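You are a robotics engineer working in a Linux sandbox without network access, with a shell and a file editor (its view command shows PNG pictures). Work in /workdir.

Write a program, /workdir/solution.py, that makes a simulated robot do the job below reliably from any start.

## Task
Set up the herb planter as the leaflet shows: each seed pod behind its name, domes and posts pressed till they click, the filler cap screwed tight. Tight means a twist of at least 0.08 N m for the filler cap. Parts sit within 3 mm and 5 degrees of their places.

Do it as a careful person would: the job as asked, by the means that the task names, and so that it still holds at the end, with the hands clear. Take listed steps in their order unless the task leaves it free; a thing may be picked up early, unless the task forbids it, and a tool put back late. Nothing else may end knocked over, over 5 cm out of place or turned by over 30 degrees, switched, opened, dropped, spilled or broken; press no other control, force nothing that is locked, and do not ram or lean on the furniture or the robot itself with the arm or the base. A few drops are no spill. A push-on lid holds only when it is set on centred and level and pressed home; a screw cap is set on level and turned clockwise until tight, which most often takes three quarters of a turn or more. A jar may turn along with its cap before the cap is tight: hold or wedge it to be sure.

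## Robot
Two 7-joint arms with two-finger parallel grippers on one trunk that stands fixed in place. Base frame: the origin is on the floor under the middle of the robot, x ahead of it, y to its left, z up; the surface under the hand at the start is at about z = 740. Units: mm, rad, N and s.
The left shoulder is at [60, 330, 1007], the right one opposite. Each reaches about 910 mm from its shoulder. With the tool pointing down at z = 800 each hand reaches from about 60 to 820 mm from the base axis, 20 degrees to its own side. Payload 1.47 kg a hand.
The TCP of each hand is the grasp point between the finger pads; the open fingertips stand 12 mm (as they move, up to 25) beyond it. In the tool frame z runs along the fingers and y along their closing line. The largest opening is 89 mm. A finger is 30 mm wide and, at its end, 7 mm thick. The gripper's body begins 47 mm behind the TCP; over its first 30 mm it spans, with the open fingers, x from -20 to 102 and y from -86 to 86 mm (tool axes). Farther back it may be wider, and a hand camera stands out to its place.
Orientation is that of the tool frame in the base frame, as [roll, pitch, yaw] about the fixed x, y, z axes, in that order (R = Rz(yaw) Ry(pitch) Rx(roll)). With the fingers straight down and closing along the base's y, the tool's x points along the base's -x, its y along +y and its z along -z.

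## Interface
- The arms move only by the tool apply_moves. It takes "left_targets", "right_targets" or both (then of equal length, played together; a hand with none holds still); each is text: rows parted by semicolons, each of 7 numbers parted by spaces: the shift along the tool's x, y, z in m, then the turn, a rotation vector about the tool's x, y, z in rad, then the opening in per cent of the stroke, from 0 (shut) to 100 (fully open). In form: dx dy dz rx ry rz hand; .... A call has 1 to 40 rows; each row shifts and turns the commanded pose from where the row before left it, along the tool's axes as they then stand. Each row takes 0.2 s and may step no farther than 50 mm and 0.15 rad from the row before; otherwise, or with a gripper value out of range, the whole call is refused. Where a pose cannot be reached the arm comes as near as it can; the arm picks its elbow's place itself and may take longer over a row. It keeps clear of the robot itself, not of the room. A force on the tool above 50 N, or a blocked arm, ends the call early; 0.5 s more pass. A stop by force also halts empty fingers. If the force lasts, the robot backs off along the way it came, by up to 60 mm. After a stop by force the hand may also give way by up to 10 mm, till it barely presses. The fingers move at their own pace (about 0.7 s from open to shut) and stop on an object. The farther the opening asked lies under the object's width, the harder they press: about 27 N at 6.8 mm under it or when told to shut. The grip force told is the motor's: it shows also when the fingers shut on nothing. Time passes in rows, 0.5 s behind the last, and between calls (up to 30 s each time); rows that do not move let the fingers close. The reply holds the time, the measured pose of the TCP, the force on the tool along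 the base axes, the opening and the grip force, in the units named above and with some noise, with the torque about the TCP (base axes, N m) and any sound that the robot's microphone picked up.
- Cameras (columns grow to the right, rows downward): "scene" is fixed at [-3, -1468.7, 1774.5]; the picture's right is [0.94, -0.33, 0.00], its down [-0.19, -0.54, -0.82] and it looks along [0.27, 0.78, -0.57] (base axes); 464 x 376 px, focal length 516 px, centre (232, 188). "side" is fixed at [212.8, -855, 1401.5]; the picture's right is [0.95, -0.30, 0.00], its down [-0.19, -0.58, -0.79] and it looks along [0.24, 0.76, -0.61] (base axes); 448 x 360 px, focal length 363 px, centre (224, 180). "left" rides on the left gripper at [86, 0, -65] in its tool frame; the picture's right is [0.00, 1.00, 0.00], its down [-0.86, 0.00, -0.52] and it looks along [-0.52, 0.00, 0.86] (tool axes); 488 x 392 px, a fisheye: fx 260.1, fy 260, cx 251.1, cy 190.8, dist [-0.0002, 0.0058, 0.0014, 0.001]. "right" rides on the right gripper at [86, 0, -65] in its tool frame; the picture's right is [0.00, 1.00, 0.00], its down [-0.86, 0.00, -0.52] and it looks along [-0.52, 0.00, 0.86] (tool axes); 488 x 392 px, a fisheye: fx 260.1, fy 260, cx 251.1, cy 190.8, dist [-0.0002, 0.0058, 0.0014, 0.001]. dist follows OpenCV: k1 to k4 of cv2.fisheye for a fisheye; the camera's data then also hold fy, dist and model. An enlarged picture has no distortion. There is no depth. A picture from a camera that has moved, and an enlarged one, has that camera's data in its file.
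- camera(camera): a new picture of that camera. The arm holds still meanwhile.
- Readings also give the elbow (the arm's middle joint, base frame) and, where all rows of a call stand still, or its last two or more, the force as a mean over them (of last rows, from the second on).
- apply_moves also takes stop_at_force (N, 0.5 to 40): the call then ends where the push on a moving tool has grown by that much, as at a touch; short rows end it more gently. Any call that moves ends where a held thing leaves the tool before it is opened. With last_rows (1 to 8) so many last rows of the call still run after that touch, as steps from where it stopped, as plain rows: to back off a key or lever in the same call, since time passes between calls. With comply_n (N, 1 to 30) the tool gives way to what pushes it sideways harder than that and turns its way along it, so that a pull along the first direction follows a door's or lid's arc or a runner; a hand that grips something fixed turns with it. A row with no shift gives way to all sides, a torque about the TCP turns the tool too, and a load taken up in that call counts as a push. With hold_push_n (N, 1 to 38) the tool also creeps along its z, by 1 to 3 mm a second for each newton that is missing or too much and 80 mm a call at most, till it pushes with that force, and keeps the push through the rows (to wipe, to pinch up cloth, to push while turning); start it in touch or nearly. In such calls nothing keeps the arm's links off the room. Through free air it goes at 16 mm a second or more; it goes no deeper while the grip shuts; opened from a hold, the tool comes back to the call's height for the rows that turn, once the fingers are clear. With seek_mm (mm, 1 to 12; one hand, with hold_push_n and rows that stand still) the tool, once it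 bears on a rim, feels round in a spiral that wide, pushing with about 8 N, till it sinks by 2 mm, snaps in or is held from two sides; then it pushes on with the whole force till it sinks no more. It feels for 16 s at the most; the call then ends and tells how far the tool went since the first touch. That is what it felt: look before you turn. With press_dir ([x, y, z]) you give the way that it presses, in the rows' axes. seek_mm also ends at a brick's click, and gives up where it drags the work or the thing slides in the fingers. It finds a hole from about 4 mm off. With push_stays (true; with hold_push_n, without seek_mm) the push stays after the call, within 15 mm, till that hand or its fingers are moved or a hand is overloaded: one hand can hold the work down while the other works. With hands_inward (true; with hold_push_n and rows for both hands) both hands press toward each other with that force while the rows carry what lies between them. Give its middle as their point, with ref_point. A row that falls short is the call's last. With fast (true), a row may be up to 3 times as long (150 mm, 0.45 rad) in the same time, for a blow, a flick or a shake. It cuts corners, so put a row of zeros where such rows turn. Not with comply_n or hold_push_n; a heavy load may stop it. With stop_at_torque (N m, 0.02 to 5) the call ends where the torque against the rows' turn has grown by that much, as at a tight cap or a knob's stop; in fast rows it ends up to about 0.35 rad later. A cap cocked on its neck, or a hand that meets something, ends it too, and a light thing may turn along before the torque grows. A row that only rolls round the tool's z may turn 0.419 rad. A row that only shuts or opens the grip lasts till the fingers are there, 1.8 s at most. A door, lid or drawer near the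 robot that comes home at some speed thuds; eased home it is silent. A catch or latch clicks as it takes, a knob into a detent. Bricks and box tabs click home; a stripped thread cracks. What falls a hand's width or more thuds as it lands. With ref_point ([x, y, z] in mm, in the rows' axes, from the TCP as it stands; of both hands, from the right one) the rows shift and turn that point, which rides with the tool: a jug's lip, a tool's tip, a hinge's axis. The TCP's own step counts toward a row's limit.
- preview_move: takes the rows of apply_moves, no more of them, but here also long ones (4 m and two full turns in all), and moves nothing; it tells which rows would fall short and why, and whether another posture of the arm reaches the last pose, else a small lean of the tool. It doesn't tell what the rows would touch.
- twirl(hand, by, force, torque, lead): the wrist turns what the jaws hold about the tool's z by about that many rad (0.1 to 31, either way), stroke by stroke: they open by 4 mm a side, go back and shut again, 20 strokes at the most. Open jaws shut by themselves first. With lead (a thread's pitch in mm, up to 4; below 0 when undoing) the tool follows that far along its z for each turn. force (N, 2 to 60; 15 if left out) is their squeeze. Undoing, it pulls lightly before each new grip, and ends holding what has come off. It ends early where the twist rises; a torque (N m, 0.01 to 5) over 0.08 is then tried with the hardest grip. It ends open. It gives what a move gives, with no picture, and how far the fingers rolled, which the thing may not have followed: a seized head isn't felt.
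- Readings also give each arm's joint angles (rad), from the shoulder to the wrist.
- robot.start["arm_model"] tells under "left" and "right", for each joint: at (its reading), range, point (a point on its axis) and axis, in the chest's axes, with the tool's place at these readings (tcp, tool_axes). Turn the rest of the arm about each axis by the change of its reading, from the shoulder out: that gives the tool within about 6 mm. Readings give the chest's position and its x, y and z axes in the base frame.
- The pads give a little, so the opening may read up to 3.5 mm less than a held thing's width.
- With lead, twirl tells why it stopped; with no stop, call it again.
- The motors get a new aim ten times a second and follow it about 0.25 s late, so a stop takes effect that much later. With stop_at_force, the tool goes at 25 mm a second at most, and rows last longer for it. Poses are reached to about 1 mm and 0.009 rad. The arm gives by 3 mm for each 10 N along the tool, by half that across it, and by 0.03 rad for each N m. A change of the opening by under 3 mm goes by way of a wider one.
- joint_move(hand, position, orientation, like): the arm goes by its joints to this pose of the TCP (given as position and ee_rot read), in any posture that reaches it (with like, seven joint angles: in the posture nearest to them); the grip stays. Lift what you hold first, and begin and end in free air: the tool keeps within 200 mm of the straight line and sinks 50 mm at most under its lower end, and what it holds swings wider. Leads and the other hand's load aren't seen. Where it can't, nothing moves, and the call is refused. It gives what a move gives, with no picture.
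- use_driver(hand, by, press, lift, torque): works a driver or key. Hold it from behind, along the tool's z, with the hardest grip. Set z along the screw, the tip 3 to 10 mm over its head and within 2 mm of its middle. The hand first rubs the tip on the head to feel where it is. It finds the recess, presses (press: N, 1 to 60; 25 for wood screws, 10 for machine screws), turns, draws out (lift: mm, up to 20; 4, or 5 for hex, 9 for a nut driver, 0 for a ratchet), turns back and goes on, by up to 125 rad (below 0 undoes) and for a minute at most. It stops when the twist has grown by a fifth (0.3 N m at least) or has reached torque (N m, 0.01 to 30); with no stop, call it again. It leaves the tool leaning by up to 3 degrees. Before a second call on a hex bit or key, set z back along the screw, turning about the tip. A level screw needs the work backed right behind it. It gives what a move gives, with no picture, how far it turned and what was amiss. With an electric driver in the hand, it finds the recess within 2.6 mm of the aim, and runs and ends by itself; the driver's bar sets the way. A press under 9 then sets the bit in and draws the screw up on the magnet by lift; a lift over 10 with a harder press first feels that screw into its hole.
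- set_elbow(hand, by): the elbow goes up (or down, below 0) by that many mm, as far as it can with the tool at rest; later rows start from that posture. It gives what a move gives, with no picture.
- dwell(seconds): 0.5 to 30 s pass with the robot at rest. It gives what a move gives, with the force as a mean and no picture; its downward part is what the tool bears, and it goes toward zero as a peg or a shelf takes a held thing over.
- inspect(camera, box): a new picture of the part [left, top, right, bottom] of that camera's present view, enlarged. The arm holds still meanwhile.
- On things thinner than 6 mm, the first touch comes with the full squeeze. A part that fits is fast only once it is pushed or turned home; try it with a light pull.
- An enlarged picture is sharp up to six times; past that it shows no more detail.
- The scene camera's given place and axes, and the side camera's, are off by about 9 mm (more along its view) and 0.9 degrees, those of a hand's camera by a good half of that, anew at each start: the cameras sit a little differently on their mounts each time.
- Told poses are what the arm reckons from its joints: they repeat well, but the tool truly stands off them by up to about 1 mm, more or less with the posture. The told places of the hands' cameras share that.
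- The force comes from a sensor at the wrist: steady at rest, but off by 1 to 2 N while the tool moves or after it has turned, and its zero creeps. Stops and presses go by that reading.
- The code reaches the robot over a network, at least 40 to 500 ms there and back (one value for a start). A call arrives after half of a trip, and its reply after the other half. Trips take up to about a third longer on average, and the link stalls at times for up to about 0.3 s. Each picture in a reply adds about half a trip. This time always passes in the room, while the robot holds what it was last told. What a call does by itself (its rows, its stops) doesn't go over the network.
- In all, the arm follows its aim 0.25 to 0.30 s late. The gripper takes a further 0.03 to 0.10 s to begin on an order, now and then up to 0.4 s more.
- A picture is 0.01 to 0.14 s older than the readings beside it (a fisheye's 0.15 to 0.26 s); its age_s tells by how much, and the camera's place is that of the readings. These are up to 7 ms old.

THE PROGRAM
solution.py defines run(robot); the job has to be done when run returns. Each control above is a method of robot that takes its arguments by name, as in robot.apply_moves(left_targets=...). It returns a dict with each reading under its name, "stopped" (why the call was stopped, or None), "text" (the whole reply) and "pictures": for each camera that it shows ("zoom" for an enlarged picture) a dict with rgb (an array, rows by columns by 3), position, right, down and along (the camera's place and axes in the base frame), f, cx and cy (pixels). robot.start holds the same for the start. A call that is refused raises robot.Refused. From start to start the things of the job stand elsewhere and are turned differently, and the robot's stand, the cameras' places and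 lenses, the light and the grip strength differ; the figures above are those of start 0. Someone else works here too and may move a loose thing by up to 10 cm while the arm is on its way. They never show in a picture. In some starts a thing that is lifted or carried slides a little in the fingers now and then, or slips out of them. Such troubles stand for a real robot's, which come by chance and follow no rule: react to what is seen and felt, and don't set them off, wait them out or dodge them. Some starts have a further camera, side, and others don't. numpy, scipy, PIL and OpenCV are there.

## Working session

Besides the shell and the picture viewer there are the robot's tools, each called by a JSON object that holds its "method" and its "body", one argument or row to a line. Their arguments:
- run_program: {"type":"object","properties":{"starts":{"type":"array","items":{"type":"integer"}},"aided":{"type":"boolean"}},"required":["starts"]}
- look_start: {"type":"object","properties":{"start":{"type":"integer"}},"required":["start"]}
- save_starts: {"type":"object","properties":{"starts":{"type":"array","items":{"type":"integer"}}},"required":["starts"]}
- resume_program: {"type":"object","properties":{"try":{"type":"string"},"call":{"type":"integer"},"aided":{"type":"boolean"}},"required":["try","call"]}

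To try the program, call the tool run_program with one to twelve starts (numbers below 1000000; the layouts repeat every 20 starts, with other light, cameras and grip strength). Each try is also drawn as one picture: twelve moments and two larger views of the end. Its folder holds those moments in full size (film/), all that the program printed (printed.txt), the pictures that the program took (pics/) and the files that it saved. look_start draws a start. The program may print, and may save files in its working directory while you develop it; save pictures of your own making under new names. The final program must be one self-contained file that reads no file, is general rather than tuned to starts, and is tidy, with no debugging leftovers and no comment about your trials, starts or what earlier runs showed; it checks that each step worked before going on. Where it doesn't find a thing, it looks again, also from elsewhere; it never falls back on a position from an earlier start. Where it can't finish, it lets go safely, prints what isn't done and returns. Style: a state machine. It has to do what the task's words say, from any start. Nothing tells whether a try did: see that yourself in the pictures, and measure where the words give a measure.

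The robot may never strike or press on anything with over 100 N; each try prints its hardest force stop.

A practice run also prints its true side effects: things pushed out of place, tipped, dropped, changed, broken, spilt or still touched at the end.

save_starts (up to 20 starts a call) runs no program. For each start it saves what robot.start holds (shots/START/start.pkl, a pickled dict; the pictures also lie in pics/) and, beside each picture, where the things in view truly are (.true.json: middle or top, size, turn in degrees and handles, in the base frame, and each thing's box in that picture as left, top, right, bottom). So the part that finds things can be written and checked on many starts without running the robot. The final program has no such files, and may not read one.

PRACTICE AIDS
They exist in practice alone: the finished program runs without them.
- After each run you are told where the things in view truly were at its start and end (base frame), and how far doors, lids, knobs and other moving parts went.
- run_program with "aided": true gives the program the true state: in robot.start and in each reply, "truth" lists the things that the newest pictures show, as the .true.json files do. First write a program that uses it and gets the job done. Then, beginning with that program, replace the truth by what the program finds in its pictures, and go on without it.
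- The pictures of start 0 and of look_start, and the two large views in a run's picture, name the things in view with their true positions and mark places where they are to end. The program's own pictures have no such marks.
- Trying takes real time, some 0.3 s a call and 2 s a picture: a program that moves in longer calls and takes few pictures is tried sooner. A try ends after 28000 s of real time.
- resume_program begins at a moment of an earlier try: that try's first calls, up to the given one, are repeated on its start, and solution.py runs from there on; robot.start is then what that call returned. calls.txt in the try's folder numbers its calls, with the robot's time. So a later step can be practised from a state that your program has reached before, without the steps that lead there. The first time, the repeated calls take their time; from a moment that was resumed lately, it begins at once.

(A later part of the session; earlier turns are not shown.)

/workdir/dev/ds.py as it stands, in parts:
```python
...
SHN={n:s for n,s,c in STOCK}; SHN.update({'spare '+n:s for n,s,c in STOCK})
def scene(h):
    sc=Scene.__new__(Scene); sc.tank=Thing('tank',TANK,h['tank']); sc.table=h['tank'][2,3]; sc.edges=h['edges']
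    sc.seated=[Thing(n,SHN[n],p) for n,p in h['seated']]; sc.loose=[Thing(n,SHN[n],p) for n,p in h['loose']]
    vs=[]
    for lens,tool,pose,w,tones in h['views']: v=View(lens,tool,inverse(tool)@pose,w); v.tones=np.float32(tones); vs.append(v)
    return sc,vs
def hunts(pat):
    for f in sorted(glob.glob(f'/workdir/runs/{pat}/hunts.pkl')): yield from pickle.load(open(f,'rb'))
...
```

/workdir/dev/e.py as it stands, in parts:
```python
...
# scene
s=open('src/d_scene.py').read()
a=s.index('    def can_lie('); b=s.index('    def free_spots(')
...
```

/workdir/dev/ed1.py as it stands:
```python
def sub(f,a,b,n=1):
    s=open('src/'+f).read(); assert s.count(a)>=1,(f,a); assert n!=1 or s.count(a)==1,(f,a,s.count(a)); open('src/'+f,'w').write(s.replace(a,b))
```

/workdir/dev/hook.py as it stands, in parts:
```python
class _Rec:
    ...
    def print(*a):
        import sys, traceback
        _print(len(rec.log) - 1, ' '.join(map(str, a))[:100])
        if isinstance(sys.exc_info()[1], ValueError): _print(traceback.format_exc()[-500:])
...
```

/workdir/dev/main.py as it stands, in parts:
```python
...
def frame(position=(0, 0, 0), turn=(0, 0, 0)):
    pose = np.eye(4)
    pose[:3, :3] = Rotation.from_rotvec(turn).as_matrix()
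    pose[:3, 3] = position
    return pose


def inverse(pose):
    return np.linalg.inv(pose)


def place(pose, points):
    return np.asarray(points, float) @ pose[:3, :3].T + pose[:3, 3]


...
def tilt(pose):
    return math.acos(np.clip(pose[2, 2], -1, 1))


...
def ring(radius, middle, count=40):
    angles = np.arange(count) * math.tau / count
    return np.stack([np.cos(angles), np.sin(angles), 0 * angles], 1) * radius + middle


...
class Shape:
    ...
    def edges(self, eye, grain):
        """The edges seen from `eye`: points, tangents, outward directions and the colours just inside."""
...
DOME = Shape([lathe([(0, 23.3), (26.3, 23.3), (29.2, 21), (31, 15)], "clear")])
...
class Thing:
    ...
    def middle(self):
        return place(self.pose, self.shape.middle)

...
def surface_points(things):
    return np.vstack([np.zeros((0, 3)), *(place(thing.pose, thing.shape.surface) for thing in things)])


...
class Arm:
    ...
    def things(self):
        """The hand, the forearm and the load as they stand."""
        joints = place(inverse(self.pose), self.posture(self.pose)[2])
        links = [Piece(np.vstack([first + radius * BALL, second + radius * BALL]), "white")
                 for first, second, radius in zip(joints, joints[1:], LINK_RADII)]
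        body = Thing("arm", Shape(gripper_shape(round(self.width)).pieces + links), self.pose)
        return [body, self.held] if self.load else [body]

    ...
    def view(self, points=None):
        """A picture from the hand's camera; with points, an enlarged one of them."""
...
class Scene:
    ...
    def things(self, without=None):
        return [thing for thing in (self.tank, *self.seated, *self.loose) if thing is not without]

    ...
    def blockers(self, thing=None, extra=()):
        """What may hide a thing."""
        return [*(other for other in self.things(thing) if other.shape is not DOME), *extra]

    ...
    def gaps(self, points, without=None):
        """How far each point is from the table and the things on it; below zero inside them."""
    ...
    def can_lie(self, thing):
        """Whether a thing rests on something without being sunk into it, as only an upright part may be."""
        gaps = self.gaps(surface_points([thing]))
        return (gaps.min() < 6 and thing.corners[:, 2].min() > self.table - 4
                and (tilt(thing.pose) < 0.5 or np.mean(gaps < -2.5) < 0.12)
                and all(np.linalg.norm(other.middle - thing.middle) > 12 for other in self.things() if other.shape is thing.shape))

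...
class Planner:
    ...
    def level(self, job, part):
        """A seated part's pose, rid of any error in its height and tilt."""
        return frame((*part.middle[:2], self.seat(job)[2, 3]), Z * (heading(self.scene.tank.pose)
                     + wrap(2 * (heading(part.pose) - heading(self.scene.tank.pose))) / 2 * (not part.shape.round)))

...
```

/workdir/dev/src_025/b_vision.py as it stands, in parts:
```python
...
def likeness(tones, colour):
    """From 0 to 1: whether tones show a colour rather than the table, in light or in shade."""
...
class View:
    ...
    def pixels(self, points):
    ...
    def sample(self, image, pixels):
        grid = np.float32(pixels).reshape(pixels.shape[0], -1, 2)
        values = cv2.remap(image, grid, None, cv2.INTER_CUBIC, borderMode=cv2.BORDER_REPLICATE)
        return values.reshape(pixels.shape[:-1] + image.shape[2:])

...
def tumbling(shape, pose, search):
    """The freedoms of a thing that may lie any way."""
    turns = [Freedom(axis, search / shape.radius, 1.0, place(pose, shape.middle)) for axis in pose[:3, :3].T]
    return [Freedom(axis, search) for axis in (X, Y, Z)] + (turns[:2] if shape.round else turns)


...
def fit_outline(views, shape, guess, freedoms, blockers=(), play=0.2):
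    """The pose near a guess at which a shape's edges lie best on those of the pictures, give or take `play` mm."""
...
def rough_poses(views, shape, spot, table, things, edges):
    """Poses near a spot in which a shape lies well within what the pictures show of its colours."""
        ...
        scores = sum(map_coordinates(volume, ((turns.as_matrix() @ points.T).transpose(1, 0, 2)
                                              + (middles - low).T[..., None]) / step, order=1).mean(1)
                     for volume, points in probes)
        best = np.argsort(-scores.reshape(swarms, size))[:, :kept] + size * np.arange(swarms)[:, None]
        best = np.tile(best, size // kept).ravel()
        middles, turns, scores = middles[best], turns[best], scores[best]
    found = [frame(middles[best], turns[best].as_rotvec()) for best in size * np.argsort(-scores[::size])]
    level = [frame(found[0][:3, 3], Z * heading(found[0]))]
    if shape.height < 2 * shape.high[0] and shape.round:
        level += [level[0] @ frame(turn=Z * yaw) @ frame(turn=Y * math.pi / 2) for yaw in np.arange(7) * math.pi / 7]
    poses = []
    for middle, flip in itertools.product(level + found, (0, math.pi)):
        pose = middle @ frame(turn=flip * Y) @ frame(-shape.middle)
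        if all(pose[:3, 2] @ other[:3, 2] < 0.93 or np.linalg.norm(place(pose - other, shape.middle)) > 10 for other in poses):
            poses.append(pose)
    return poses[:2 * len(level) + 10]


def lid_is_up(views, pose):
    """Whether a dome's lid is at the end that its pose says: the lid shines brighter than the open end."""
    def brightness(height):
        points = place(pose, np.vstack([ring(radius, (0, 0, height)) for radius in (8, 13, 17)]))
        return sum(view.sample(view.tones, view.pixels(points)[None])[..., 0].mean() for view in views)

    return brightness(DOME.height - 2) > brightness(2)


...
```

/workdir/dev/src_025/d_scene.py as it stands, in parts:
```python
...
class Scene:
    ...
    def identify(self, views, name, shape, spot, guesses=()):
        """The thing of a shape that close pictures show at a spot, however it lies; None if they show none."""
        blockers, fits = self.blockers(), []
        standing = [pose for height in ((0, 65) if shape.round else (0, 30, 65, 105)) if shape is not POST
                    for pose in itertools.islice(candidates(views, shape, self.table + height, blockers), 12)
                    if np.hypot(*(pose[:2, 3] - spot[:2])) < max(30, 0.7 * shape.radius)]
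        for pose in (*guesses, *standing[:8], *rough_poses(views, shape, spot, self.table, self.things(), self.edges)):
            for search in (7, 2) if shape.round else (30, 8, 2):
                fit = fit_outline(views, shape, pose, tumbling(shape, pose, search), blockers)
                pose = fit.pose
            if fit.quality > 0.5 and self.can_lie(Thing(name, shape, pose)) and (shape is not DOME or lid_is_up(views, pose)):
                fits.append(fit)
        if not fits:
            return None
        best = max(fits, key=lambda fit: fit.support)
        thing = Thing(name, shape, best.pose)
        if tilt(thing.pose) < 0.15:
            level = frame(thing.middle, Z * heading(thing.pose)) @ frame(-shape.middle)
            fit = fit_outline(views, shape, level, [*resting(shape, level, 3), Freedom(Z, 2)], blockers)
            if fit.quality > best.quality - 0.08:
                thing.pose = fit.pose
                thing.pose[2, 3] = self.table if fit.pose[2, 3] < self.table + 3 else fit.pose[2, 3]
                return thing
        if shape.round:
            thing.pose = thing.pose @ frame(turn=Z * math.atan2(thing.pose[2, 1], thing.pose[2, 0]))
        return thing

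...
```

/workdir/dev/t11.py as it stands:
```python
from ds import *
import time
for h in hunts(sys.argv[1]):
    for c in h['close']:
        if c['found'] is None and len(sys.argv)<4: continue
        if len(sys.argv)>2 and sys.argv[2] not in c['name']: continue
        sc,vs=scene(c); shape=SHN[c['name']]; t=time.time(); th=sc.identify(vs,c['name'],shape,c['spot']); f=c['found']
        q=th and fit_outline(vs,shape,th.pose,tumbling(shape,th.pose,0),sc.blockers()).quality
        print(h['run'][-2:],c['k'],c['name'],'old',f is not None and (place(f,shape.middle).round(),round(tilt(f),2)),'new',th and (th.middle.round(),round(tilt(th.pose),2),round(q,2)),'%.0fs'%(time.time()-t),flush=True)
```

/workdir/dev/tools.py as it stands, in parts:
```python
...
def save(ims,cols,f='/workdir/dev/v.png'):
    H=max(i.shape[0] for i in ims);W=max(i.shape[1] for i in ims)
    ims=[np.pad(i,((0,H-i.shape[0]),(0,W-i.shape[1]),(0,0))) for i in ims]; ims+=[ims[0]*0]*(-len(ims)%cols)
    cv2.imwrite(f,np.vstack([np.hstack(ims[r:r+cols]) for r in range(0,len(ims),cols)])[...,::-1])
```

View /workdir/dev/v.png

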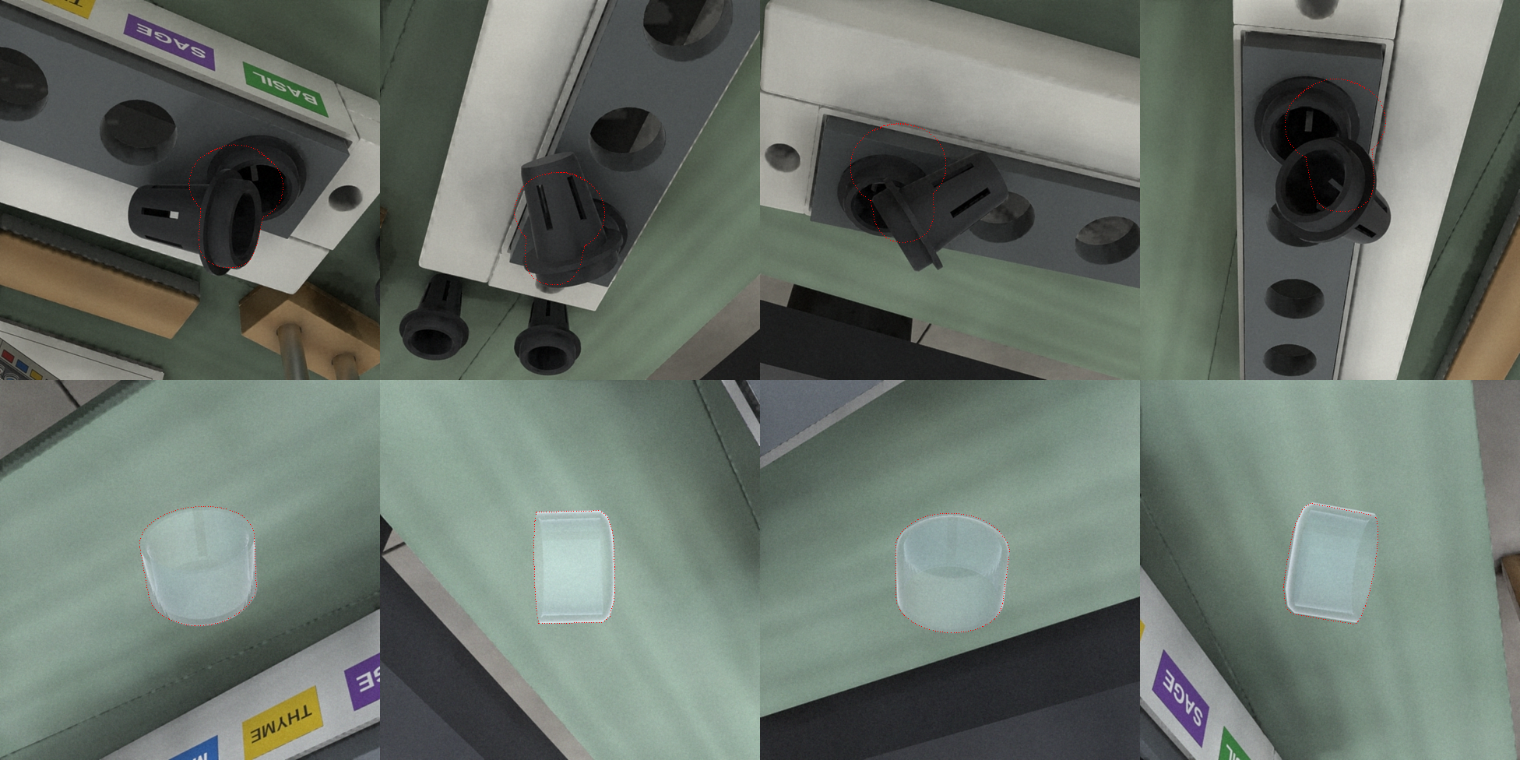

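```bash
cd /workdir/dev && export OMP_NUM_THREADS=1 && sed -n 1,75p src/b_vision.py; cat > t19.py <<'EOF'
from ds import *
ims=[]
def ends(views,pose):
    def b(height):
        points = place(pose, np.vstack([ring(radius, (0, 0, height)) for radius in (8, 13, 17)]))
        return np.mean([view.sample(view.tones, view.pixels(points)[None])[0].mean(0) for view in views],0)
    return b(DOME.height-2)-b(2)
for h in hunts('*'):
  for c in h['close']:
    if c['name']!='dome': continue
    tr=[t for t in h['truth'] if 'dome' in t['name'] and np.hypot(*(np.array(t['centre'][:2])-c['spot'][:2]))<30]
    if c['found'] is None and not tr: continue
    sc,vs=scene(c); shape=DOME; blockers=sc.blockers(); spot=c['spot']
    res=[]
    for pose in ([c['found']] if c['found'] is not None else rough_poses(vs,shape,spot,sc.table,sc.things(),sc.edges)[:16]):
        for search in (7,2):
            fit=fit_outline(vs,shape,pose,tumbling(shape,pose,search),blockers); pose=fit.pose
        res.append(fit)
    f=max(res,key=lambda f:f.support); pose=f.pose@frame(shape.middle,Y*math.pi)@frame(-shape.middle)
    for search in (3,2):
        g=fit_outline(vs,shape,pose,tumbling(shape,pose,search),blockers); pose=g.pose
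    print(h['run'],c['k'],place(f.pose,shape.middle).round(),'%.2f'%tilt(f.pose),c['found'] is not None,'q %.2f %.2f'%(f.quality,g.quality),ends(vs,f.pose).round(3),flush=True)
EOF
python t19.py
```

```text
# ---------------------------------------------------------------- vision

WORK_XS, WORK_YS = (150.0, 960.0), (-760.0, 720.0)
TO_TONE = np.array([[1 / 3, 1 / 3, 1 / 3], [1.2, -1.2, 0], [0, -1.2, 1.2]], np.float32).T


def soft_step(value):
    return 0.5 + 0.5 * np.tanh(value)


def unlikeness(tones, colour):
    """How far tones lie from a colour in any light that it may have."""
    *rgb, dimmest, brightest = COLOURS[colour]
    tone = np.float32(rgb) @ TO_TONE
    light = np.clip(tones @ tone / (tone @ tone), dimmest, brightest)
    return np.linalg.norm(tones - light[..., None] * tone, axis=-1)


def likeness(tones, colour):
    """From 0 to 1: whether tones show a colour rather than the table, in light or in shade."""
    if colour == "clear":
        tint = (tones[..., 2] - 0.5 * tones[..., 1]) / np.maximum(tones[..., 0], 0.5)
        return (soft_step((tint - 0.05) / 0.03) * soft_step((0.3 - tint) / 0.05)
                * soft_step((tones[..., 0] - 1.0) / 0.12) * soft_step((tones[..., 1] + 0.25) / 0.05))
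    from_table = np.linalg.norm(tones - np.clip(tones[..., :1], 0.6, 1.3) * np.float32(X), axis=-1)
    from_colour = unlikeness(tones, colour)
    strength = np.linalg.norm((np.float32(COLOURS[colour][:3]) @ TO_TONE)[1:])
    return soft_step((from_table - from_colour) / 0.05) * soft_step((0.08 + 0.3 * strength - from_colour) / 0.05)


def is_bare(tones):
    """Whether tones show the table."""
    return (np.linalg.norm(tones[..., 1:], axis=-1) < 0.07 * tones[..., 0]) & (np.abs(tones[..., 0] - 1.05) < 0.45)


class View:
    """A picture with its camera's pose. Tones are brightness and two tints, relative to the table's colour."""

    def __init__(self, picture, tool, mount, width):
        self.lens = picture
        self.tool, self.width = tool, width
        self.fisheye = picture.get("model") == "fisheye"
        self.focal = np.array([picture["f"], picture.get("fy", picture["f"])])
        self.centre = np.array([picture["cx"], picture["cy"]]) - 0.5
        self.rgb = picture["rgb"].astype(np.float32)
        self.size = np.array(self.rgb.shape[1::-1])
        self.tones = None
        pieces = gripper_shape(round(width)).pieces
        self.hand = Thing("hand", Shape(pieces[:1] + pieces[4:]), tool)
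        self.mount(mount)

    def mount(self, mount):
        self.pose = self.tool @ mount
        self.eye = self.pose[:3, 3]

    def balance(self, table_colour):
        self.tones = (self.rgb / np.float32(table_colour)) @ TO_TONE

    def pixels(self, points):
        seen = (points - self.eye) @ self.pose[:3, :3]
        across, depth = seen[..., :2], seen[..., 2:]
        if not self.fisheye:
            return self.centre + self.focal * across / np.maximum(depth, 1e-3)
        radius = np.linalg.norm(across, axis=-1, keepdims=True) + 1e-9
        angle = np.arctan2(radius, depth)
        bent = angle * np.polyval([*self.lens["dist"][::-1], 1], angle ** 2)
        return self.centre + self.focal * across * bent / radius

    def contains(self, pixels, border=3):
        inside = ((pixels > border) & (pixels < self.size - 1 - border)).all(-1)
        return inside & (np.linalg.norm((pixels - self.centre) / self.focal, axis=-1) < 1.05) if self.fisheye else inside

    def sample(self, image, pixels):
        grid = np.float32(pixels).reshape(pixels.shape[0], -1, 2)
017_start20 188 [ 388. -207.  755.] 0.00 True q 0.94 0.97 [0.07 0.02 0.04]
017_start20 243 [ 388. -207.  751.] 3.14 False q 0.85 0.83 [-0.09 -0.02 -0.04]
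017_start20 251 [ 425. -389.  755.] 0.01 True q 0.77 0.77 [0.09 0.01 0.04]
017_start22 334 [ 425. -280.  751.] 3.14 False q 0.75 0.72 [-0.05 -0.01 -0.03]
017_start22 342 [ 424. -463.  751.] 3.10 False q 0.63 0.63 [-0.06 -0.01 -0.03]
017_start22 407 [ 425. -280.  755.] 0.09 False q 0.60 0.59 [0.05 0.01 0.03]
017_start22 423 [504. -94. 825.] 0.04 True q 0.75 0.75 [ 0.15 -0.01  0.01]
017_start22 433 [571. 125. 807.] 1.85 False q 0.16 0.23 [-0.08 -0.   -0.03]
017_start22 501 [389. -11. 755.] 0.05 True q 0.72 0.75 [0.05 0.01 0.03]
017_start22 511 [ 425. -280.  755.] 0.06 False q 0.66 0.64 [0.05 0.01 0.03]
017_start22 529 [567. 134. 814.] 1.55 False q 0.21 0.20 [0.13 0.07 0.03]
017_start24 219 [ 379. -531.  750.] 3.13 False q 0.70 0.66 [-0.07 -0.02 -0.03]
017_start24 235 [ 444. -382.  760.] 1.49 False q 0.22 0.32 [-0.09 -0.01 -0.06]
017_start24 290 [ 380. -536.  754.] 0.01 True q 0.68 0.68 [0.06 0.02 0.03]
017_start24 298 [ 445. -378.  763.] 1.38 False q 0.23 0.24 [-0.07  0.   -0.04]
017_start27 333 [ 426. -466.  751.] 3.14 False q 0.91 0.90 [-0.07 -0.01 -0.04]
017_start27 416 [ 426. -466.  751.] 3.13 False q 0.92 0.90 [-0.07 -0.01 -0.04]
017_start27 424 [ 381. -268.  755.] 0.01 True q 0.90 0.91 [0.07 0.01 0.04]
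019_start40 445 [ 348. -285.  756.] 0.00 True q 0.96 0.97 [0.06 0.01 0.04]
019_start41 116 [ 507. -328.  755.] 0.00 True q 0.85 0.86 [0.08 0.02 0.04]
019_start43 347 [ 595. -151.  824.] 1.54 True q 0.93 0.68 [ 0.06 -0.02  0.02]
025_start68 233 [315. 373. 764.] 1.57 True q 0.86 0.56 [ 0.04 -0.01  0.04]
025_start68 273 [ 411. -112.  828.] 0.05 True q 0.92 0.94 [ 0.14 -0.    0.01]
025_start68 325 [291.  -1. 764.] 1.58 False q 0.79 0.59 [-0.02  0.02  0.03]
025_start68 378 [291.  -1. 764.] 1.57 False q 0.88 0.63 [-0.    0.01  0.05]
025_start68 432 [291.  -1. 764.] 1.58 False q 0.91 0.59 [-0.05  0.01  0.02]
025_start68 486 [291.  -1. 764.] 1.57 True q 0.95 0.67 [0.02 0.02 0.04]
```

```bash
cd /workdir/dev && export OMP_NUM_THREADS=1 && python - <<'EOF'
from ed1 import sub
sub('b_vision.py','''    """Whether a dome's lid is at the end that its pose says: the lid shines brighter than the open end."""
    def brightness(height):
        points = place(pose, np.vstack([ring(radius, (0, 0, height)) for radius in (8, 13, 17)]))
        return sum(view.sample(view.tones, view.pixels(points)[None])[..., 0].mean() for view in views)

    return brightness(DOME.height - 2) > brightness(2)
''','''    """Whether a dome's lid is at the end that its pose says: the lid is bluer and brighter than the open end."""
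    def sheen(height):
        points = place(pose, np.vstack([ring(radius, (0, 0, height)) for radius in (8, 13, 17)]))
        return sum((view.sample(view.tones, view.pixels(points)[None]) @ (0.15, 0, 1)).mean() for view in views)

    return sheen(DOME.height - 2) > sheen(2)
''')
EOF
cat > t18.py <<'EOF'
from ds import *
ims=[]
for pat,k in (('025_start60',208),('025_start60',263)):
    c=[c for h in hunts(pat) for c in h['close'] if c['k']==k][0]
    sc,vs=scene(c); shape=SHN[c['name']]; blockers=sc.blockers(); spot=c['spot']
    R=rough_poses(vs,shape,spot,sc.table,sc.things(),sc.edges)
    print([(place(p,shape.middle).round().tolist(),round(tilt(p),1)) for p in R[:8]])
    res=[]
    for yaw,t in itertools.product(np.arange(12)*math.pi/6,(0.9,1.3)):
        pose=frame((459,57,832),Z*yaw)@frame(turn=Y*t)@frame(-shape.middle)
        for search in (7,2):
            fit=fit_outline(vs,shape,pose,tumbling(shape,pose,search),blockers); pose=fit.pose
        th=Thing('x',shape,pose); g=sc.gaps(surface_points([th]))
        res.append((fit.support,fit.quality,th.middle.round(),round(tilt(pose),2),sc.can_lie(th),round(g.min(),1),round(np.mean(g<-2.5),2),pose))
    res.sort(key=lambda r:-r[0])
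    for r in res[:4]: print('%.0f %.2f'%r[:2],*r[2:-1])
    for v in vs:
        im=np.uint8(np.clip(np.float32(v.lens['rgb'])*1.6,0,255)).copy()
        pts=shape.edges(place(inverse(res[0][-1]),v.eye),0.004)[0]
        for p in v.pixels(place(res[0][-1],pts)): cv2.circle(im,tuple(np.int32(p.round()).tolist()),0,(255,0,0))
        if k==208: ims.append(cv2.resize(im,(380,380)))
    if k==208:
        for v in vs: ims.append(cv2.resize(np.uint8(255*likeness(cv2.GaussianBlur(v.tones,(0,0),0.8),'black'))[...,None].repeat(3,2),(380,380)))
save(ims,4)
EOF
python t18.py; sed -n 75,215p src/b_vision.py
```

```text
[([456.0, 73.0, 823.0], 0.0), ([456.0, 73.0, 823.0], 3.1), ([456.0, 73.0, 823.0], 1.1), ([456.0, 73.0, 823.0], 2.0), ([446.0, 58.0, 826.0], 1.3), ([446.0, 58.0, 826.0], 1.8), ([454.0, 59.0, 838.0], 2.4), ([454.0, 59.0, 838.0], 0.7)]
348 0.73 [459.  57. 832.] 1.13 True -3.6 0.01
343 0.72 [459.  57. 832.] 1.13 True -3.5 0.01
327 0.72 [459.  57. 832.] 1.13 True -3.6 0.01
327 0.71 [459.  57. 832.] 1.13 True -3.5 0.01
[([461.0, 51.0, 840.0], 0.0), ([461.0, 51.0, 840.0], 3.1), ([461.0, 51.0, 840.0], 2.1), ([461.0, 51.0, 840.0], 1.0), ([453.0, 74.0, 827.0], 1.3), ([453.0, 74.0, 827.0], 1.9), ([440.0, 65.0, 823.0], 1.2), ([440.0, 65.0, 823.0], 1.9)]
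511 0.84 [459.  56. 832.] 1.12 True -3.5 0.01
510 0.84 [459.  56. 832.] 1.12 True -3.4 0.01
508 0.84 [459.  56. 832.] 1.13 True -3.5 0.01
506 0.83 [459.  56. 832.] 1.12 True -3.4 0.01
        grid = np.float32(pixels).reshape(pixels.shape[0], -1, 2)
        values = cv2.remap(image, grid, None, cv2.INTER_CUBIC, borderMode=cv2.BORDER_REPLICATE)
        return values.reshape(pixels.shape[:-1] + image.shape[2:])

    def sees(self, points, blockers=()):
        """Whether points lie in the picture with neither the hand nor one of the blockers before them."""
        seen = self.contains(self.pixels(points))
        things = (self.hand, *blockers)
        towards = np.array([thing.middle for thing in things]) - self.eye
        nearest = (towards ** 2).sum(1) - ((unit(points - self.eye) @ towards.T) ** 2).max(0, initial=0)
        for thing in (thing for thing, gap in zip(things, nearest) if gap < thing.shape.radius ** 2):
            back = inverse(thing.pose)
            for piece in thing.shape.pieces:
                seen[seen] = piece.entry(place(back, self.eye), place(back, points[seen])) > 0.995
        return seen


class Edges:
    """Edge points of a model, and how well the picture shows an edge at each offset across them."""

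    def __init__(self, view, edges, pose, reach, blockers=None):
        points, tangents, outward, colours = edges
        points, tangents, outward = place(pose, points), tangents @ pose[:3, :3].T, outward @ pose[:3, :3].T
        size = np.linalg.norm(points - view.eye, axis=1) / view.focal[0]
        seen = view.contains(view.pixels(points))
        if blockers is not None:
            beside = [points + side * size[:, None] * outward for side in (-2, 2)]
            seen &= view.sees(np.vstack(beside), blockers).reshape(2, -1).all(0)
        self.view, self.points, self.size = view, points[seen], size[seen]
        if len(self.points) < 8:
            return
        self.pixels = view.pixels(self.points)
        along = unit(view.pixels(self.points + 0.1 * tangents[seen]) - self.pixels)
        across = view.pixels(self.points + 0.1 * outward[seen]) - self.pixels
        self.normals = unit(across - along * (across * along).sum(1, keepdims=True))
        offsets = np.arange(-reach - 3, reach + 3.1, 0.5)
        grid = (self.pixels[:, None, None] + offsets[:, None, None] * self.normals[:, None, None]
                + np.arange(-2, 3)[:, None] * along[:, None, None])
        tones = view.sample(view.tones, grid).mean(2)
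        inner, outer = tones[:, 1:-11], tones[:, 11:-1]
        self.offsets = offsets[6:-6]
        self.slope = np.linalg.norm(tones[:, 8:-4] - tones[:, 4:-8], axis=-1)
        self.score = np.zeros_like(self.slope)
        for colour in np.unique(colours[seen]):
            rows = colours[seen] == colour
            within, without = unlikeness(inner[rows], colour), unlikeness(outer[rows], colour)
            gate = soft_step((without - within) / 0.05 + 0.4)
            if colour != "clear":
                gate *= 0.3 + 0.7 * soft_step((0.3 - within) / 0.1)
            self.score[rows] = gate * self.slope[rows] ** 2 / (self.slope[rows] ** 2 + 0.12 ** 2)

    def nearest(self, spread):
        """For each point the offset of its likeliest edge, and how much that counts."""
        before, here, after = self.slope[:, :-2], self.slope[:, 1:-1], self.slope[:, 2:]
        merit = self.score[:, 1:-1] * ((here >= before) & (here > after))
        best = (merit * here ** 0.5 / (1 + (self.offsets[1:-1] / spread) ** 2)).argmax(1)
        before, here, after, merit = (a[np.arange(len(best)), best] for a in (before, here, after, merit))
        fine = 0.25 * (before - after) / np.minimum(before - 2 * here + after, -1e-6)
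        return self.offsets[1:-1][best] + np.clip(fine, -0.5, 0.5), np.where(merit > 0.12, merit, 0)


@dataclass
class Freedom:
    """A way that a thing may lie off a guess: along a direction, or about it; how far to search; how far at most."""
    direction: np.ndarray
    search: float = 0.0
    sigma: float = 100.0
    pivot: np.ndarray = None

    def motion(self, amount):
        if self.pivot is None:
            return frame(self.direction * amount)
        return turned(np.eye(4), self.direction * amount, self.pivot)

    def effect(self, edges):
        """Pixels across each edge for a unit of this motion."""
        moved = place(self.motion(1e-4), edges.points)
        return ((edges.view.pixels(moved) - edges.pixels) * edges.normals).sum(1) / 1e-4


def resting(shape, pose, search, height=None):
    """The freedoms of a thing that may have slid and turned on what it rests on."""
    freedoms = [Freedom(X, search), Freedom(Y, search)]
    if not shape.round or 0.1 < tilt(pose) < 3.0:
        freedoms.append(Freedom(Z, 0.7 * search / shape.radius, 1.0, place(pose, shape.middle)))
    if height is not None:
        freedoms.append(Freedom(Z, 0.0, height))
    return freedoms


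def tumbling(shape, pose, search):
    """The freedoms of a thing that may lie any way."""
    turns = [Freedom(axis, search / shape.radius, 1.0, place(pose, shape.middle)) for axis in pose[:3, :3].T]
    return [Freedom(axis, search) for axis in (X, Y, Z)] + (turns[:2] if shape.round else turns)


@dataclass
class Fit:
    pose: np.ndarray
    quality: float = 0.0
    count: int = 0

    @property
    def support(self):
        """How many more edge points the pictures bear out than not."""
        return self.count * (2 * self.quality - 1)


def fit_outline(views, shape, guess, freedoms, blockers=(), play=0.2):
    """The pose near a guess at which a shape's edges lie best on those of the pictures, give or take `play` mm."""
    amounts = np.zeros(len(freedoms))
    stiffness = np.diag([freedom.sigma ** -2 for freedom in freedoms])

    def posed():
        pose = guess
        for freedom, amount in zip(freedoms[::-1], amounts[::-1]):
            pose = freedom.motion(amount) @ pose
        return pose

    def traced(reach):
        pose, found = posed(), []
        for view in views:
            eye = place(inverse(pose), view.eye)
            extent = 2 * shape.radius / np.linalg.norm(eye - shape.middle)
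            grain = np.clip(extent / 90, 2 / view.focal[0], 4.5 / view.focal[0])
            edges = Edges(view, shape.edges(eye, grain), pose, reach(view), blockers)
            if len(edges.points) >= 8:
                found.append((edges, np.stack([freedom.effect(edges) for freedom in freedoms], 1)))
        if not found:
            raise Trouble("too little of it is in view")
        return found

    try:
        spans = np.array([freedom.search for freedom in freedoms])
        for stage in range(3 if spans.any() else 0):
            reach = max(np.linalg.norm(effect * spans, axis=1).max() for _, effect in traced(lambda view: 1))
            found = traced(lambda view: min(int(reach) + 2, 80))
            effects = np.abs(np.vstack([effect for _, effect in found]))
            most = int(6000 ** (1 / np.count_nonzero(spans))) // 2
            counts = np.minimum(np.ceil(spans * np.percentile(effects, 90, axis=0)), most).astype(int)
            trials = np.array(list(itertools.product(*(np.linspace(-s, s, 2 * n + 1) for s, n in zip(spans, counts)))))
```

View /workdir/dev/v.png

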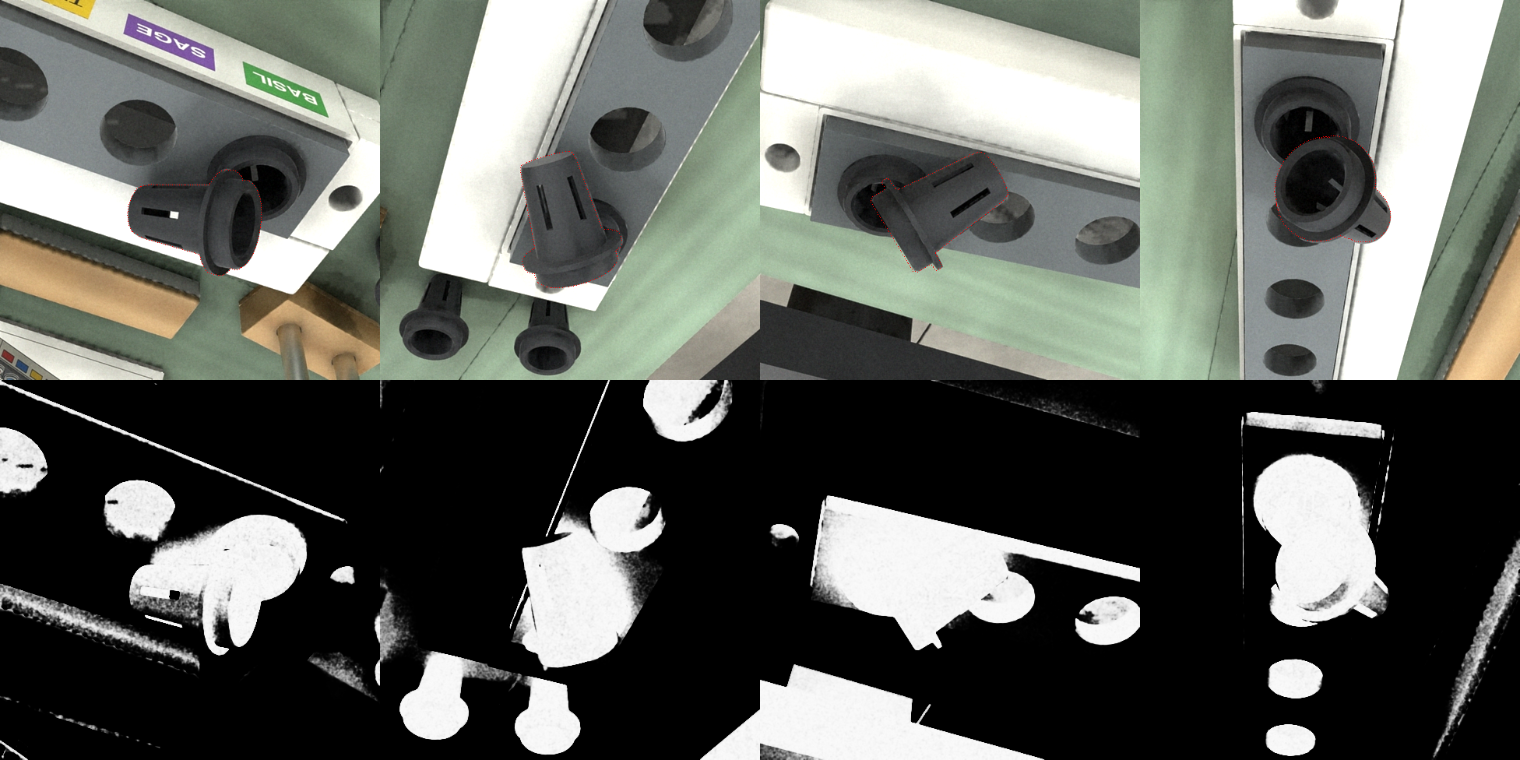

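```bash
cd /workdir/dev && export OMP_NUM_THREADS=1 && python - <<'EOF'
from ed1 import sub
sub('b_vision.py','''    if shape.height < 2 * shape.high[0] and shape.round:
        level += [level[0] @ frame(turn=Z * yaw) @ frame(turn=Y * math.pi / 2) for yaw in np.arange(7) * math.pi / 7]
''','''    if shape.radius < 80:
        middle = found[0][:3, 3] if shape.height < 2 * shape.high[0] else np.median(found, 0)[:3, 3]
        level += [frame(middle, Z * yaw) @ frame(turn=Y * math.pi / 2) for yaw in np.arange(7) * math.pi / 7]
''')
EOF
(timeout 560 python t11.py '025_start6[0-4]' p all > /tmp/a.txt &  timeout 560 python t11.py '025_start6[5-9]' o all > /tmp/b.txt; wait); cat /tmp/a.txt /tmp/b.txt | sed 's/array//g' | cut -c1-130
```

```text
60 142 net pot old (([445.,  66., 825.]), 1.68) new (([445.,  66., 825.]), 1.68, np.float64(0.81)) 16s
60 208 net pot old False new None 19s
60 216 net pot old False new None 15s
60 224 net pot old False new None 15s
60 234 net pot old False new None 16s
60 263 net pot old False new None 19s
60 271 net pot old False new None 17s
60 281 net pot old False new None 17s
60 290 net pot old False new None 13s
61 68 post old False new None 9s
61 78 post old False new None 9s
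61 86 post old False new None 7s
61 94 post old False new None 6s
61 123 post old False new None 6s
61 131 post old False new None 6s
61 139 post old False new None 6s
61 148 post old False new None 4s
61 177 post old False new None 6s
61 187 post old False new None 6s
61 195 post old False new None 5s
61 203 post old False new None 4s
61 243 post old False new None 6s
61 251 post old False new None 4s
61 259 post old False new None 7s
61 269 post old False new None 6s
61 279 post old False new None 4s
64 70 filler cap old (([ 561., -326.,  749.]), 3.14) new (([ 561., -326.,  749.]), 3.14, np.float64(0.91)) 8s
64 109 filler cap old (([ 480., -530.,  749.]), 3.13) new (([ 480., -530.,  749.]), 3.14, np.float64(0.87)) 10s
67 100 post old (([726., 140., 750.]), 1.57) new (([726., 140., 750.]), 1.57, np.float64(0.91)) 9s
68 129 net pot old (([498., 174., 758.]), 1.34) new (([498., 174., 758.]), 1.33, np.float64(0.85)) 12s
68 166 net pot old (([300.,   0., 758.]), 1.34) new (([300.,   0., 758.]), 1.34, np.float64(0.87)) 16s
68 233 dome old (([315., 373., 764.]), 1.57) new (([315., 373., 764.]), 1.57, np.float64(0.86)) 14s
68 273 dome old (([ 411., -112.,  828.]), 0.0) new (([ 411., -112.,  828.]), 0.0, np.float64(0.92)) 17s
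68 325 dome old False new (([291.,  -1., 764.]), 1.58, np.float64(0.78)) 12s
68 333 dome old False new None 15s
68 341 dome old False new None 18s
68 351 dome old False new None 13s
68 378 dome old False new (([291.,  -1., 764.]), 1.57, np.float64(0.89)) 14s
68 386 dome old False new None 13s
68 394 dome old False new None 11s
68 404 dome old False new None 15s
68 432 dome old False new (([291.,  -1., 764.]), 1.58, np.float64(0.91)) 12s
68 440 dome old False new None 13s
68 448 dome old False new None 12s
68 458 dome old False new None 11s
68 486 dome old (([291.,  -1., 764.]), 1.57) new (([291.,  -1., 764.]), 1.57, np.float64(0.95)) 12s
69 206 sage pod old (([ 503., -126.,  753.]), 1.5) new (([ 503., -126.,  753.]), 1.5, np.float64(0.79)) 8s
69 245 thyme pod old (([505., -73., 762.]), 1.16) new (([505., -73., 762.]), 1.17, np.float64(0.64)) 9s
```

```bash
cd /workdir/dev && export OMP_NUM_THREADS=1 && cat > t18.py <<'EOF'
from ds import *
import time
for pat,k in (('025_start60',int(sys.argv[1])),):
    c=[c for h in hunts(pat) for c in h['close'] if c['k']==k][0]
    sc,vs=scene(c); shape=SHN[c['name']]; blockers=sc.blockers(); spot=c['spot']
    R=rough_poses(vs,shape,spot,sc.table,sc.things(),sc.edges)
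    print(len(R),place(R[3],shape.middle).round())
    for searches in ((7,2),(14,2),(14,6,2),(20,7,2)):
      res=[]; t=time.time()
      for pose in R:
        for search in searches:
            fit=fit_outline(vs,shape,pose,tumbling(shape,pose,search),blockers); pose=fit.pose
        res.append(round(fit.quality*100))
      print(searches,res,'%.0fs'%(time.time()-t))
EOF
python t18.py 208 & python t18.py 263; wait; sed -n 215,262p src/b_vision.py
```

```text
24 [455.  71. 828.]
(7, 2) [17, 21, 24, 23, 22, 19, 20, 21, 19, 20, 23, 22, 26, 21, 17, 20, 23, 16, 21, 22, 20, 20, 19, 18] 10s
(14, 2) [30, 20, 20, 21, 19, 20, 18, 20, 20, 24, 25, 21, 28, 20, 83, 18, 22, 16, 22, 22, 24, 21, 22, 22] 12s
(14, 6, 2) [31, 19, 19, 22, 21, 19, 18, 21, 19, 24, 34, 20, 34, 20, 84, 19, 21, 16, 23, 22, 22, 23, 20, 22] 15s
(20, 7, 2) [32, 24, 21, 24, 21, 20, 18, 19, 20, 18, 34, 22, 34, 23, 84, 19, 22, 24, 20, 25, 21, 23, 22, 20] 18s
26 [455.  73. 823.]
(7, 2) [24, 27, 17, 18, 17, 20, 17, 17, 15, 24, 25, 21, 22, 19, 16, 16, 23, 18, 22, 21, 23, 21, 25, 21, 24, 21] 13s
(14, 2) [26, 35, 19, 17, 15, 22, 19, 18, 19, 27, 20, 20, 24, 25, 25, 24, 25, 23, 19, 20, 23, 24, 25, 23, 27, 33] 11s
(14, 6, 2) [26, 31, 18, 18, 18, 23, 18, 14, 20, 27, 26, 20, 28, 23, 72, 22, 25, 24, 22, 20, 25, 30, 28, 22, 26, 33] 17s
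(20, 7, 2) [27, 25, 22, 21, 19, 20, 30, 22, 22, 24, 27, 23, 23, 22, 72, 19, 22, 27, 19, 24, 24, 23, 27, 23, 26, 27] 17s
            trials = np.array(list(itertools.product(*(np.linspace(-s, s, 2 * n + 1) for s, n in zip(spans, counts)))))
            blur = 1 + int(2 * (spans / np.maximum(counts, 1) * effects.mean(0)).max())
            total = np.zeros(len(trials))
            for edges, effect in found:
                score = cv2.dilate(edges.score, np.ones((1, blur | 1)))
                column = np.rint(2 * (trials @ effect.T - edges.offsets[0])).astype(int)
                total += score[np.arange(len(score)), np.clip(column, 0, score.shape[1] - 1)].sum(1)
            amounts += trials[(total * (1 - 0.03 * ((trials / (spans + 1e-9)) ** 2).sum(1))).argmax()]
            if stage and blur <= 3:
                break
            spans = 0.3 * spans
        for spread in (2.5, 1.5, 1.0):
            found = traced(lambda view: int(2 + spread * (1 if view.fisheye else 8 * play)))
            effect = np.vstack([effect for _, effect in found])
            offset, merit = np.hstack([edges.nearest(spread if edges.view.fisheye else 5 * play * spread) for edges, _ in found])
            slack = np.hstack([np.hypot(0.45, play / edges.size) for edges, _ in found])
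            step = np.zeros(len(freedoms))
            for _ in range(6):
                miss = (offset - effect @ step) / slack
                weight = merit / (1 + (miss / spread) ** 2) ** 2 / (3 * slack) ** 2
                normal = effect.T * weight @ effect + stiffness
                step = np.linalg.solve(normal, effect.T * weight @ offset - stiffness @ amounts)
            amounts += step
    except Trouble:
        return Fit(guess)
    quality = np.mean(np.minimum(merit / 0.35, 1) * (np.abs(miss) < 1.7))
    return Fit(posed(), quality, len(miss))


def plan_grid(step, heights):
    return np.stack(np.meshgrid(np.arange(*WORK_XS, step), np.arange(*WORK_YS, step), heights, indexing="ij"), -1)


def candidates(views, shape, table, blockers):
    """Likely poses of a shape standing on the table, judged by its colour in a plan view, the best first."""
    piece = shape.pieces[0]
    back, left = shape.high[:2]
    step = 2.5 if shape.round else 5.0
    height = 0 if shape is LEAFLET else piece.points[:, 2].max() - (12 if shape is DOME else 4 if shape.round else 0)
    grid = plan_grid(step, [table + height])[:, :, 0]
    coarse = grid[2::4, 2::4]
    evidence = np.zeros((*grid.shape[:2], 3), np.float32)
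    for view in views:
        weight = view.sees(coarse.reshape(-1, 3), blockers).reshape(coarse.shape[:2])
        weight = np.float32(weight * (300 / np.linalg.norm(coarse - view.eye, axis=-1)) ** 4)
        weight = cv2.resize(weight, grid.shape[1::-1], interpolation=cv2.INTER_NEAREST)
        tones = cv2.GaussianBlur(view.tones, (0, 0), 1.0)
        layers = np.dstack([likeness(tones, piece.colour), is_bare(tones), np.ones(tones.shape[:2])])
```

```bash
cd /workdir/dev && export OMP_NUM_THREADS=1 && python - <<'EOF'
from ed1 import sub
sub('d_scene.py','for search in (7, 2) if shape.round else (30, 8, 2):','for search in (14, 6, 2) if shape.round else (30, 8, 2):')
EOF
ls ../runs/*/hunts.pkl | sed 's/.*runs.//;s/.hunts.pkl//' | tr '\n' ' '; (python t11.py '01[0-7]*' > /tmp/a.txt &  (python t11.py '01[89]*' ; python t11.py '02*') > /tmp/b.txt; wait); cat /tmp/a.txt /tmp/b.txt | sed 's/array//g;s/np.float64//;s/[][()]//g;s/\.,/,/g;s/  */ /g' | cut -c1-130
```

```text
017_start20 017_start21 017_start22 017_start23 017_start24 017_start25 017_start26 017_start27 019_start40 019_start41 019_start42 019_start43 019_start44 019_start45 019_start46 019_start47 025_start60 025_start61 025_start64 025_start66 025_start67 025_start68 025_start69 
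Still running in the background as job /tmp/bash_jobs.1000/313fadff4b5a (pid 9308).
```

```bash
tail -n +2 /tmp/bash_jobs.1000/313fadff4b5a/stdout | cut -c1-120; cat /tmp/bash_jobs.1000/313fadff4b5a/stderr | tail -3; head -1 /tmp/a.txt | cut -c1-150
```

```text
20 188 dome old 388, -207, 756, 0.0 new 388, -207, 756, 0.0, 0.95 13s
20 251 dome old 425, -389, 756, 0.0 new 425, -389, 756, 0.0, 0.76 10s
21 97 net pot old 492, 132, 837, 0.0 new 492, 132, 837, 0.0, 0.87 15s
21 154 net pot old 431, 397, 758, 1.32 new 431, 397, 758, 1.32, 0.94 13s
21 210 sage pod old 559, -172, 753, 1.49 new 559, -172, 753, 1.49, 0.87 10s
21 259 sage pod old 559, -172, 753, 1.48 new 559, -172, 753, 1.48, 0.83 11s
21 390 sage pod old 872, 195, 845, 2.29 new None 2s
22 69 filler cap old 574, -513, 749, 3.13 new 574, -513, 749, 3.13, 0.72 13s
22 109 filler cap old 490, -519, 749, 3.14 new 490, -519, 749, 3.14, 0.63 13s
22 146 filler cap old 410, -551, 749, 3.14 new 410, -551, 749, 3.14, 0.77 13s
22 186 filler cap old 520, -500, 749, 3.14 new 520, -500, 749, 3.14, 0.71 13s
22 225 filler cap old 379, -550, 749, 3.14 new 379, -550, 749, 3.14, 0.7 13s
22 423 dome old 505, -94, 825, 0.06 new 505, -94, 825, 0.0, 0.78 14s
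22 501 dome old 389, -11, 756, 0.0 new 389, -11, 755, 0.05, 0.73 13s
23 93 net pot old 680, 338, 767, 0.0 new 680, 338, 767, 0.0, 0.77 16s
23 151 net pot old 514, 111, 767, 0.0 new 514, 111, 767, 0.0, 0.89 19s
23 208 mint pod old 536, -180, 803, 0.06 new None 24s
23 248 thyme pod old 597, -209, 832, 0.0 new 597, -209, 832, 0.0, 0.88 23s
24 72 filler cap old 545, -280, 807, 0.02 new 545, -280, 807, 0.0, 0.83 17s
24 147 net pot old 395, 177, 767, 0.0 new 395, 177, 767, 0.0, 0.97 15s
24 290 dome old 380, -536, 755, 0.0 new 380, -537, 755, 0.0, 0.68 14s
25 188 post old 565, -3, 801, 1.57 new None 9s
25 243 post old 578, -105, 800, 1.58 new None 12s
25 324 post old 552, 26, 800, 1.53 new None 11s
25 376 post old 578, -125, 799, 1.58 new None 12s
26 292 post old 444, -123, 800, 1.54 new None 13s
27 69 filler cap old 582, -400, 749, 3.14 new 582, -400, 749, 3.14, 0.91 21s
27 109 filler cap old 501, -420, 749, 3.14 new 501, -420, 749, 3.14, 0.92 20s
27 146 filler cap old 580, -450, 749, 3.14 new 580, -450, 749, 3.14, 0.92 16s
27 185 filler cap old 511, -419, 749, 3.14 new 511, -419, 749, 3.14, 0.88 20s
27 225 filler cap old 560, -480, 749, 3.14 new 560, -480, 749, 3.14, 0.92 19s
27 424 dome old 381, -268, 756, 0.0 new 381, -269, 756, 0.0, 0.9 18s
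40 179 net pot old 321, -25, 768, 0.0 new 321, -25, 768, 0.0, 0.93 12s
40 260 net pot old 535, 94, 767, 3.14 new 535, 94, 767, 3.14, 0.79 11s
40 325 sage pod old 530, -114, 813, 1.5 new 530, -114, 813, 1.5, 0.78 13s
40 364 thyme pod old 579, -422, 773, 0.0 new 579, -422, 773, 0.0, 0.87 19s
40 445 dome old 348, -285, 757, 0.0 new 348, -285, 757, 0.0, 0.95 13s
41 68 deck old 498, 41, 803, 0.0 new 498, 41, 803, 0.0, 0.84 29s
41 106 post old 488, -276, 748, 1.57 new 482, -274, 748, 1.57, 0.82 6s
41 116 dome old 507, -328, 756, 0.0 new 507, -328, 756, 0.0, 0.86 13s
41 124 spare dome old 397, -192, 756, 0.0 new 397, -192, 756, 0.0, 0.97 13s
41 132 spare dome old 400, -276, 756, 0.0 new 400, -276, 756, 0.0, 0.83 13s
41 209 spare net pot old 395, 265, 768, 0.0 new 395, 265, 768, 0.0, 0.92 15s
41 217 spare net pot old 473, 284, 768, 0.0 new 473, 284, 768, 0.0, 0.84 14s
41 329 post old 423, 238, 749, 1.56 new 428, 238, 749, 1.56, 0.61 7s
42 91 net pot old 519, 358, 758, 1.32 new 519, 358, 758, 1.32, 0.85 16s
42 172 chives pod old 560, -233, 753, 1.49 new 560, -233, 753, 1.49, 0.84 12s
42 213 thyme pod old 610, -72, 753, 1.5 new 610, -72, 753, 1.5, 0.72 10s
42 248 chives pod old 557, -234, 753, 1.49 new 557, -234, 753, 1.49, 0.83 10s
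42 283 chives pod old 550, -236, 753, 1.49 new 550, -236, 753, 1.49, 0.83 12s
42 317 chives pod old 548, -236, 753, 1.49 new 548, -236, 753, 1.49, 0.75 11s
42 351 chives pod old 544, -237, 753, 1.49 new 544, -237, 753, 1.49, 0.83 11s
42 397 thyme pod old 609, -78, 754, 1.49 new 609, -78, 754, 1.49, 0.62 10s
43 74 basil pod old 591, -429, 753, 1.49 new 591, -429, 753, 1.49, 0.81 15s
43 82 filler cap old 536, -388, 759, 1.95 new 536, -388, 759, 1.95, 0.8 16s
43 347 dome old 595, -151, 824, 1.54 new 595, -151, 824, 1.54, 0.93 19s
45 213 net pot old 444, 107, 758, 1.33 new 444, 107, 758, 1.33, 0.89 26s
45 652 sage pod old 653, -204, 753, 1.49 new 653, -204, 753, 1.49, 0.71 19s
46 92 net pot old 454, 347, 758, 1.33 new 454, 347, 758, 1.33, 0.77 22s
46 100 spare net pot old 460, 293, 768, 0.0 new 460, 293, 768, 0.0, 0.89 24s
46 154 net pot old 370, 350, 758, 1.33 new 370, 350, 758, 1.33, 0.85 21s
46 220 basil pod old 539, 53, 753, 1.5 new 539, 53, 753, 1.5, 0.75 23s
46 262 sage pod old 548, -54, 753, 1.48 new 548, -54, 753, 1.48, 0.63 21s
46 301 sage pod old 332, 337, 753, 1.49 new 332, 337, 753, 1.49, 0.81 17s
46 360 basil pod old 539, 53, 753, 1.51 new 539, 53, 753, 1.51, 0.77 20s
60 142 net pot old 445, 66, 825, 1.68 new 445, 66, 825, 1.68, 0.81 17s
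64 70 filler cap old 561, -326, 749, 3.14 new 561, -326, 749, 3.14, 0.91 14s
64 109 filler cap old 480, -530, 749, 3.13 new 480, -530, 749, 3.14, 0.86 19s
67 100 post old 726, 140, 750, 1.57 new 726, 140, 750, 1.57, 0.91 10s
68 119 lamp bar old 565, -51, 750, 0.0 new 565, -51, 750, 0.0, 0.68 41s
68 129 net pot old 498, 174, 758, 1.34 new 498, 174, 758, 1.33, 0.85 15s
68 166 net pot old 300, 0, 758, 1.34 new 300, 0, 758, 1.34, 0.87 23s
68 233 dome old 315, 373, 764, 1.57 new 315, 373, 764, 1.57, 0.86 18s
68 273 dome old 411, -112, 828, 0.0 new 411, -112, 828, 0.0, 0.92 16s
68 486 dome old 291, -1, 764, 1.57 new 291, -1, 764, 1.57, 0.95 13s
69 206 sage pod old 503, -126, 753, 1.5 new 503, -126, 753, 1.5, 0.79 17s
69 245 thyme pod old 505, -73, 762, 1.16 new 505, -73, 762, 1.17, 0.64 15s
20 70 filler cap old (array([ 497., -204.,  808.]), 0.01) new (array([ 497., -204.,  808.]), 0.0, np.float64(0.94)) 15s
```

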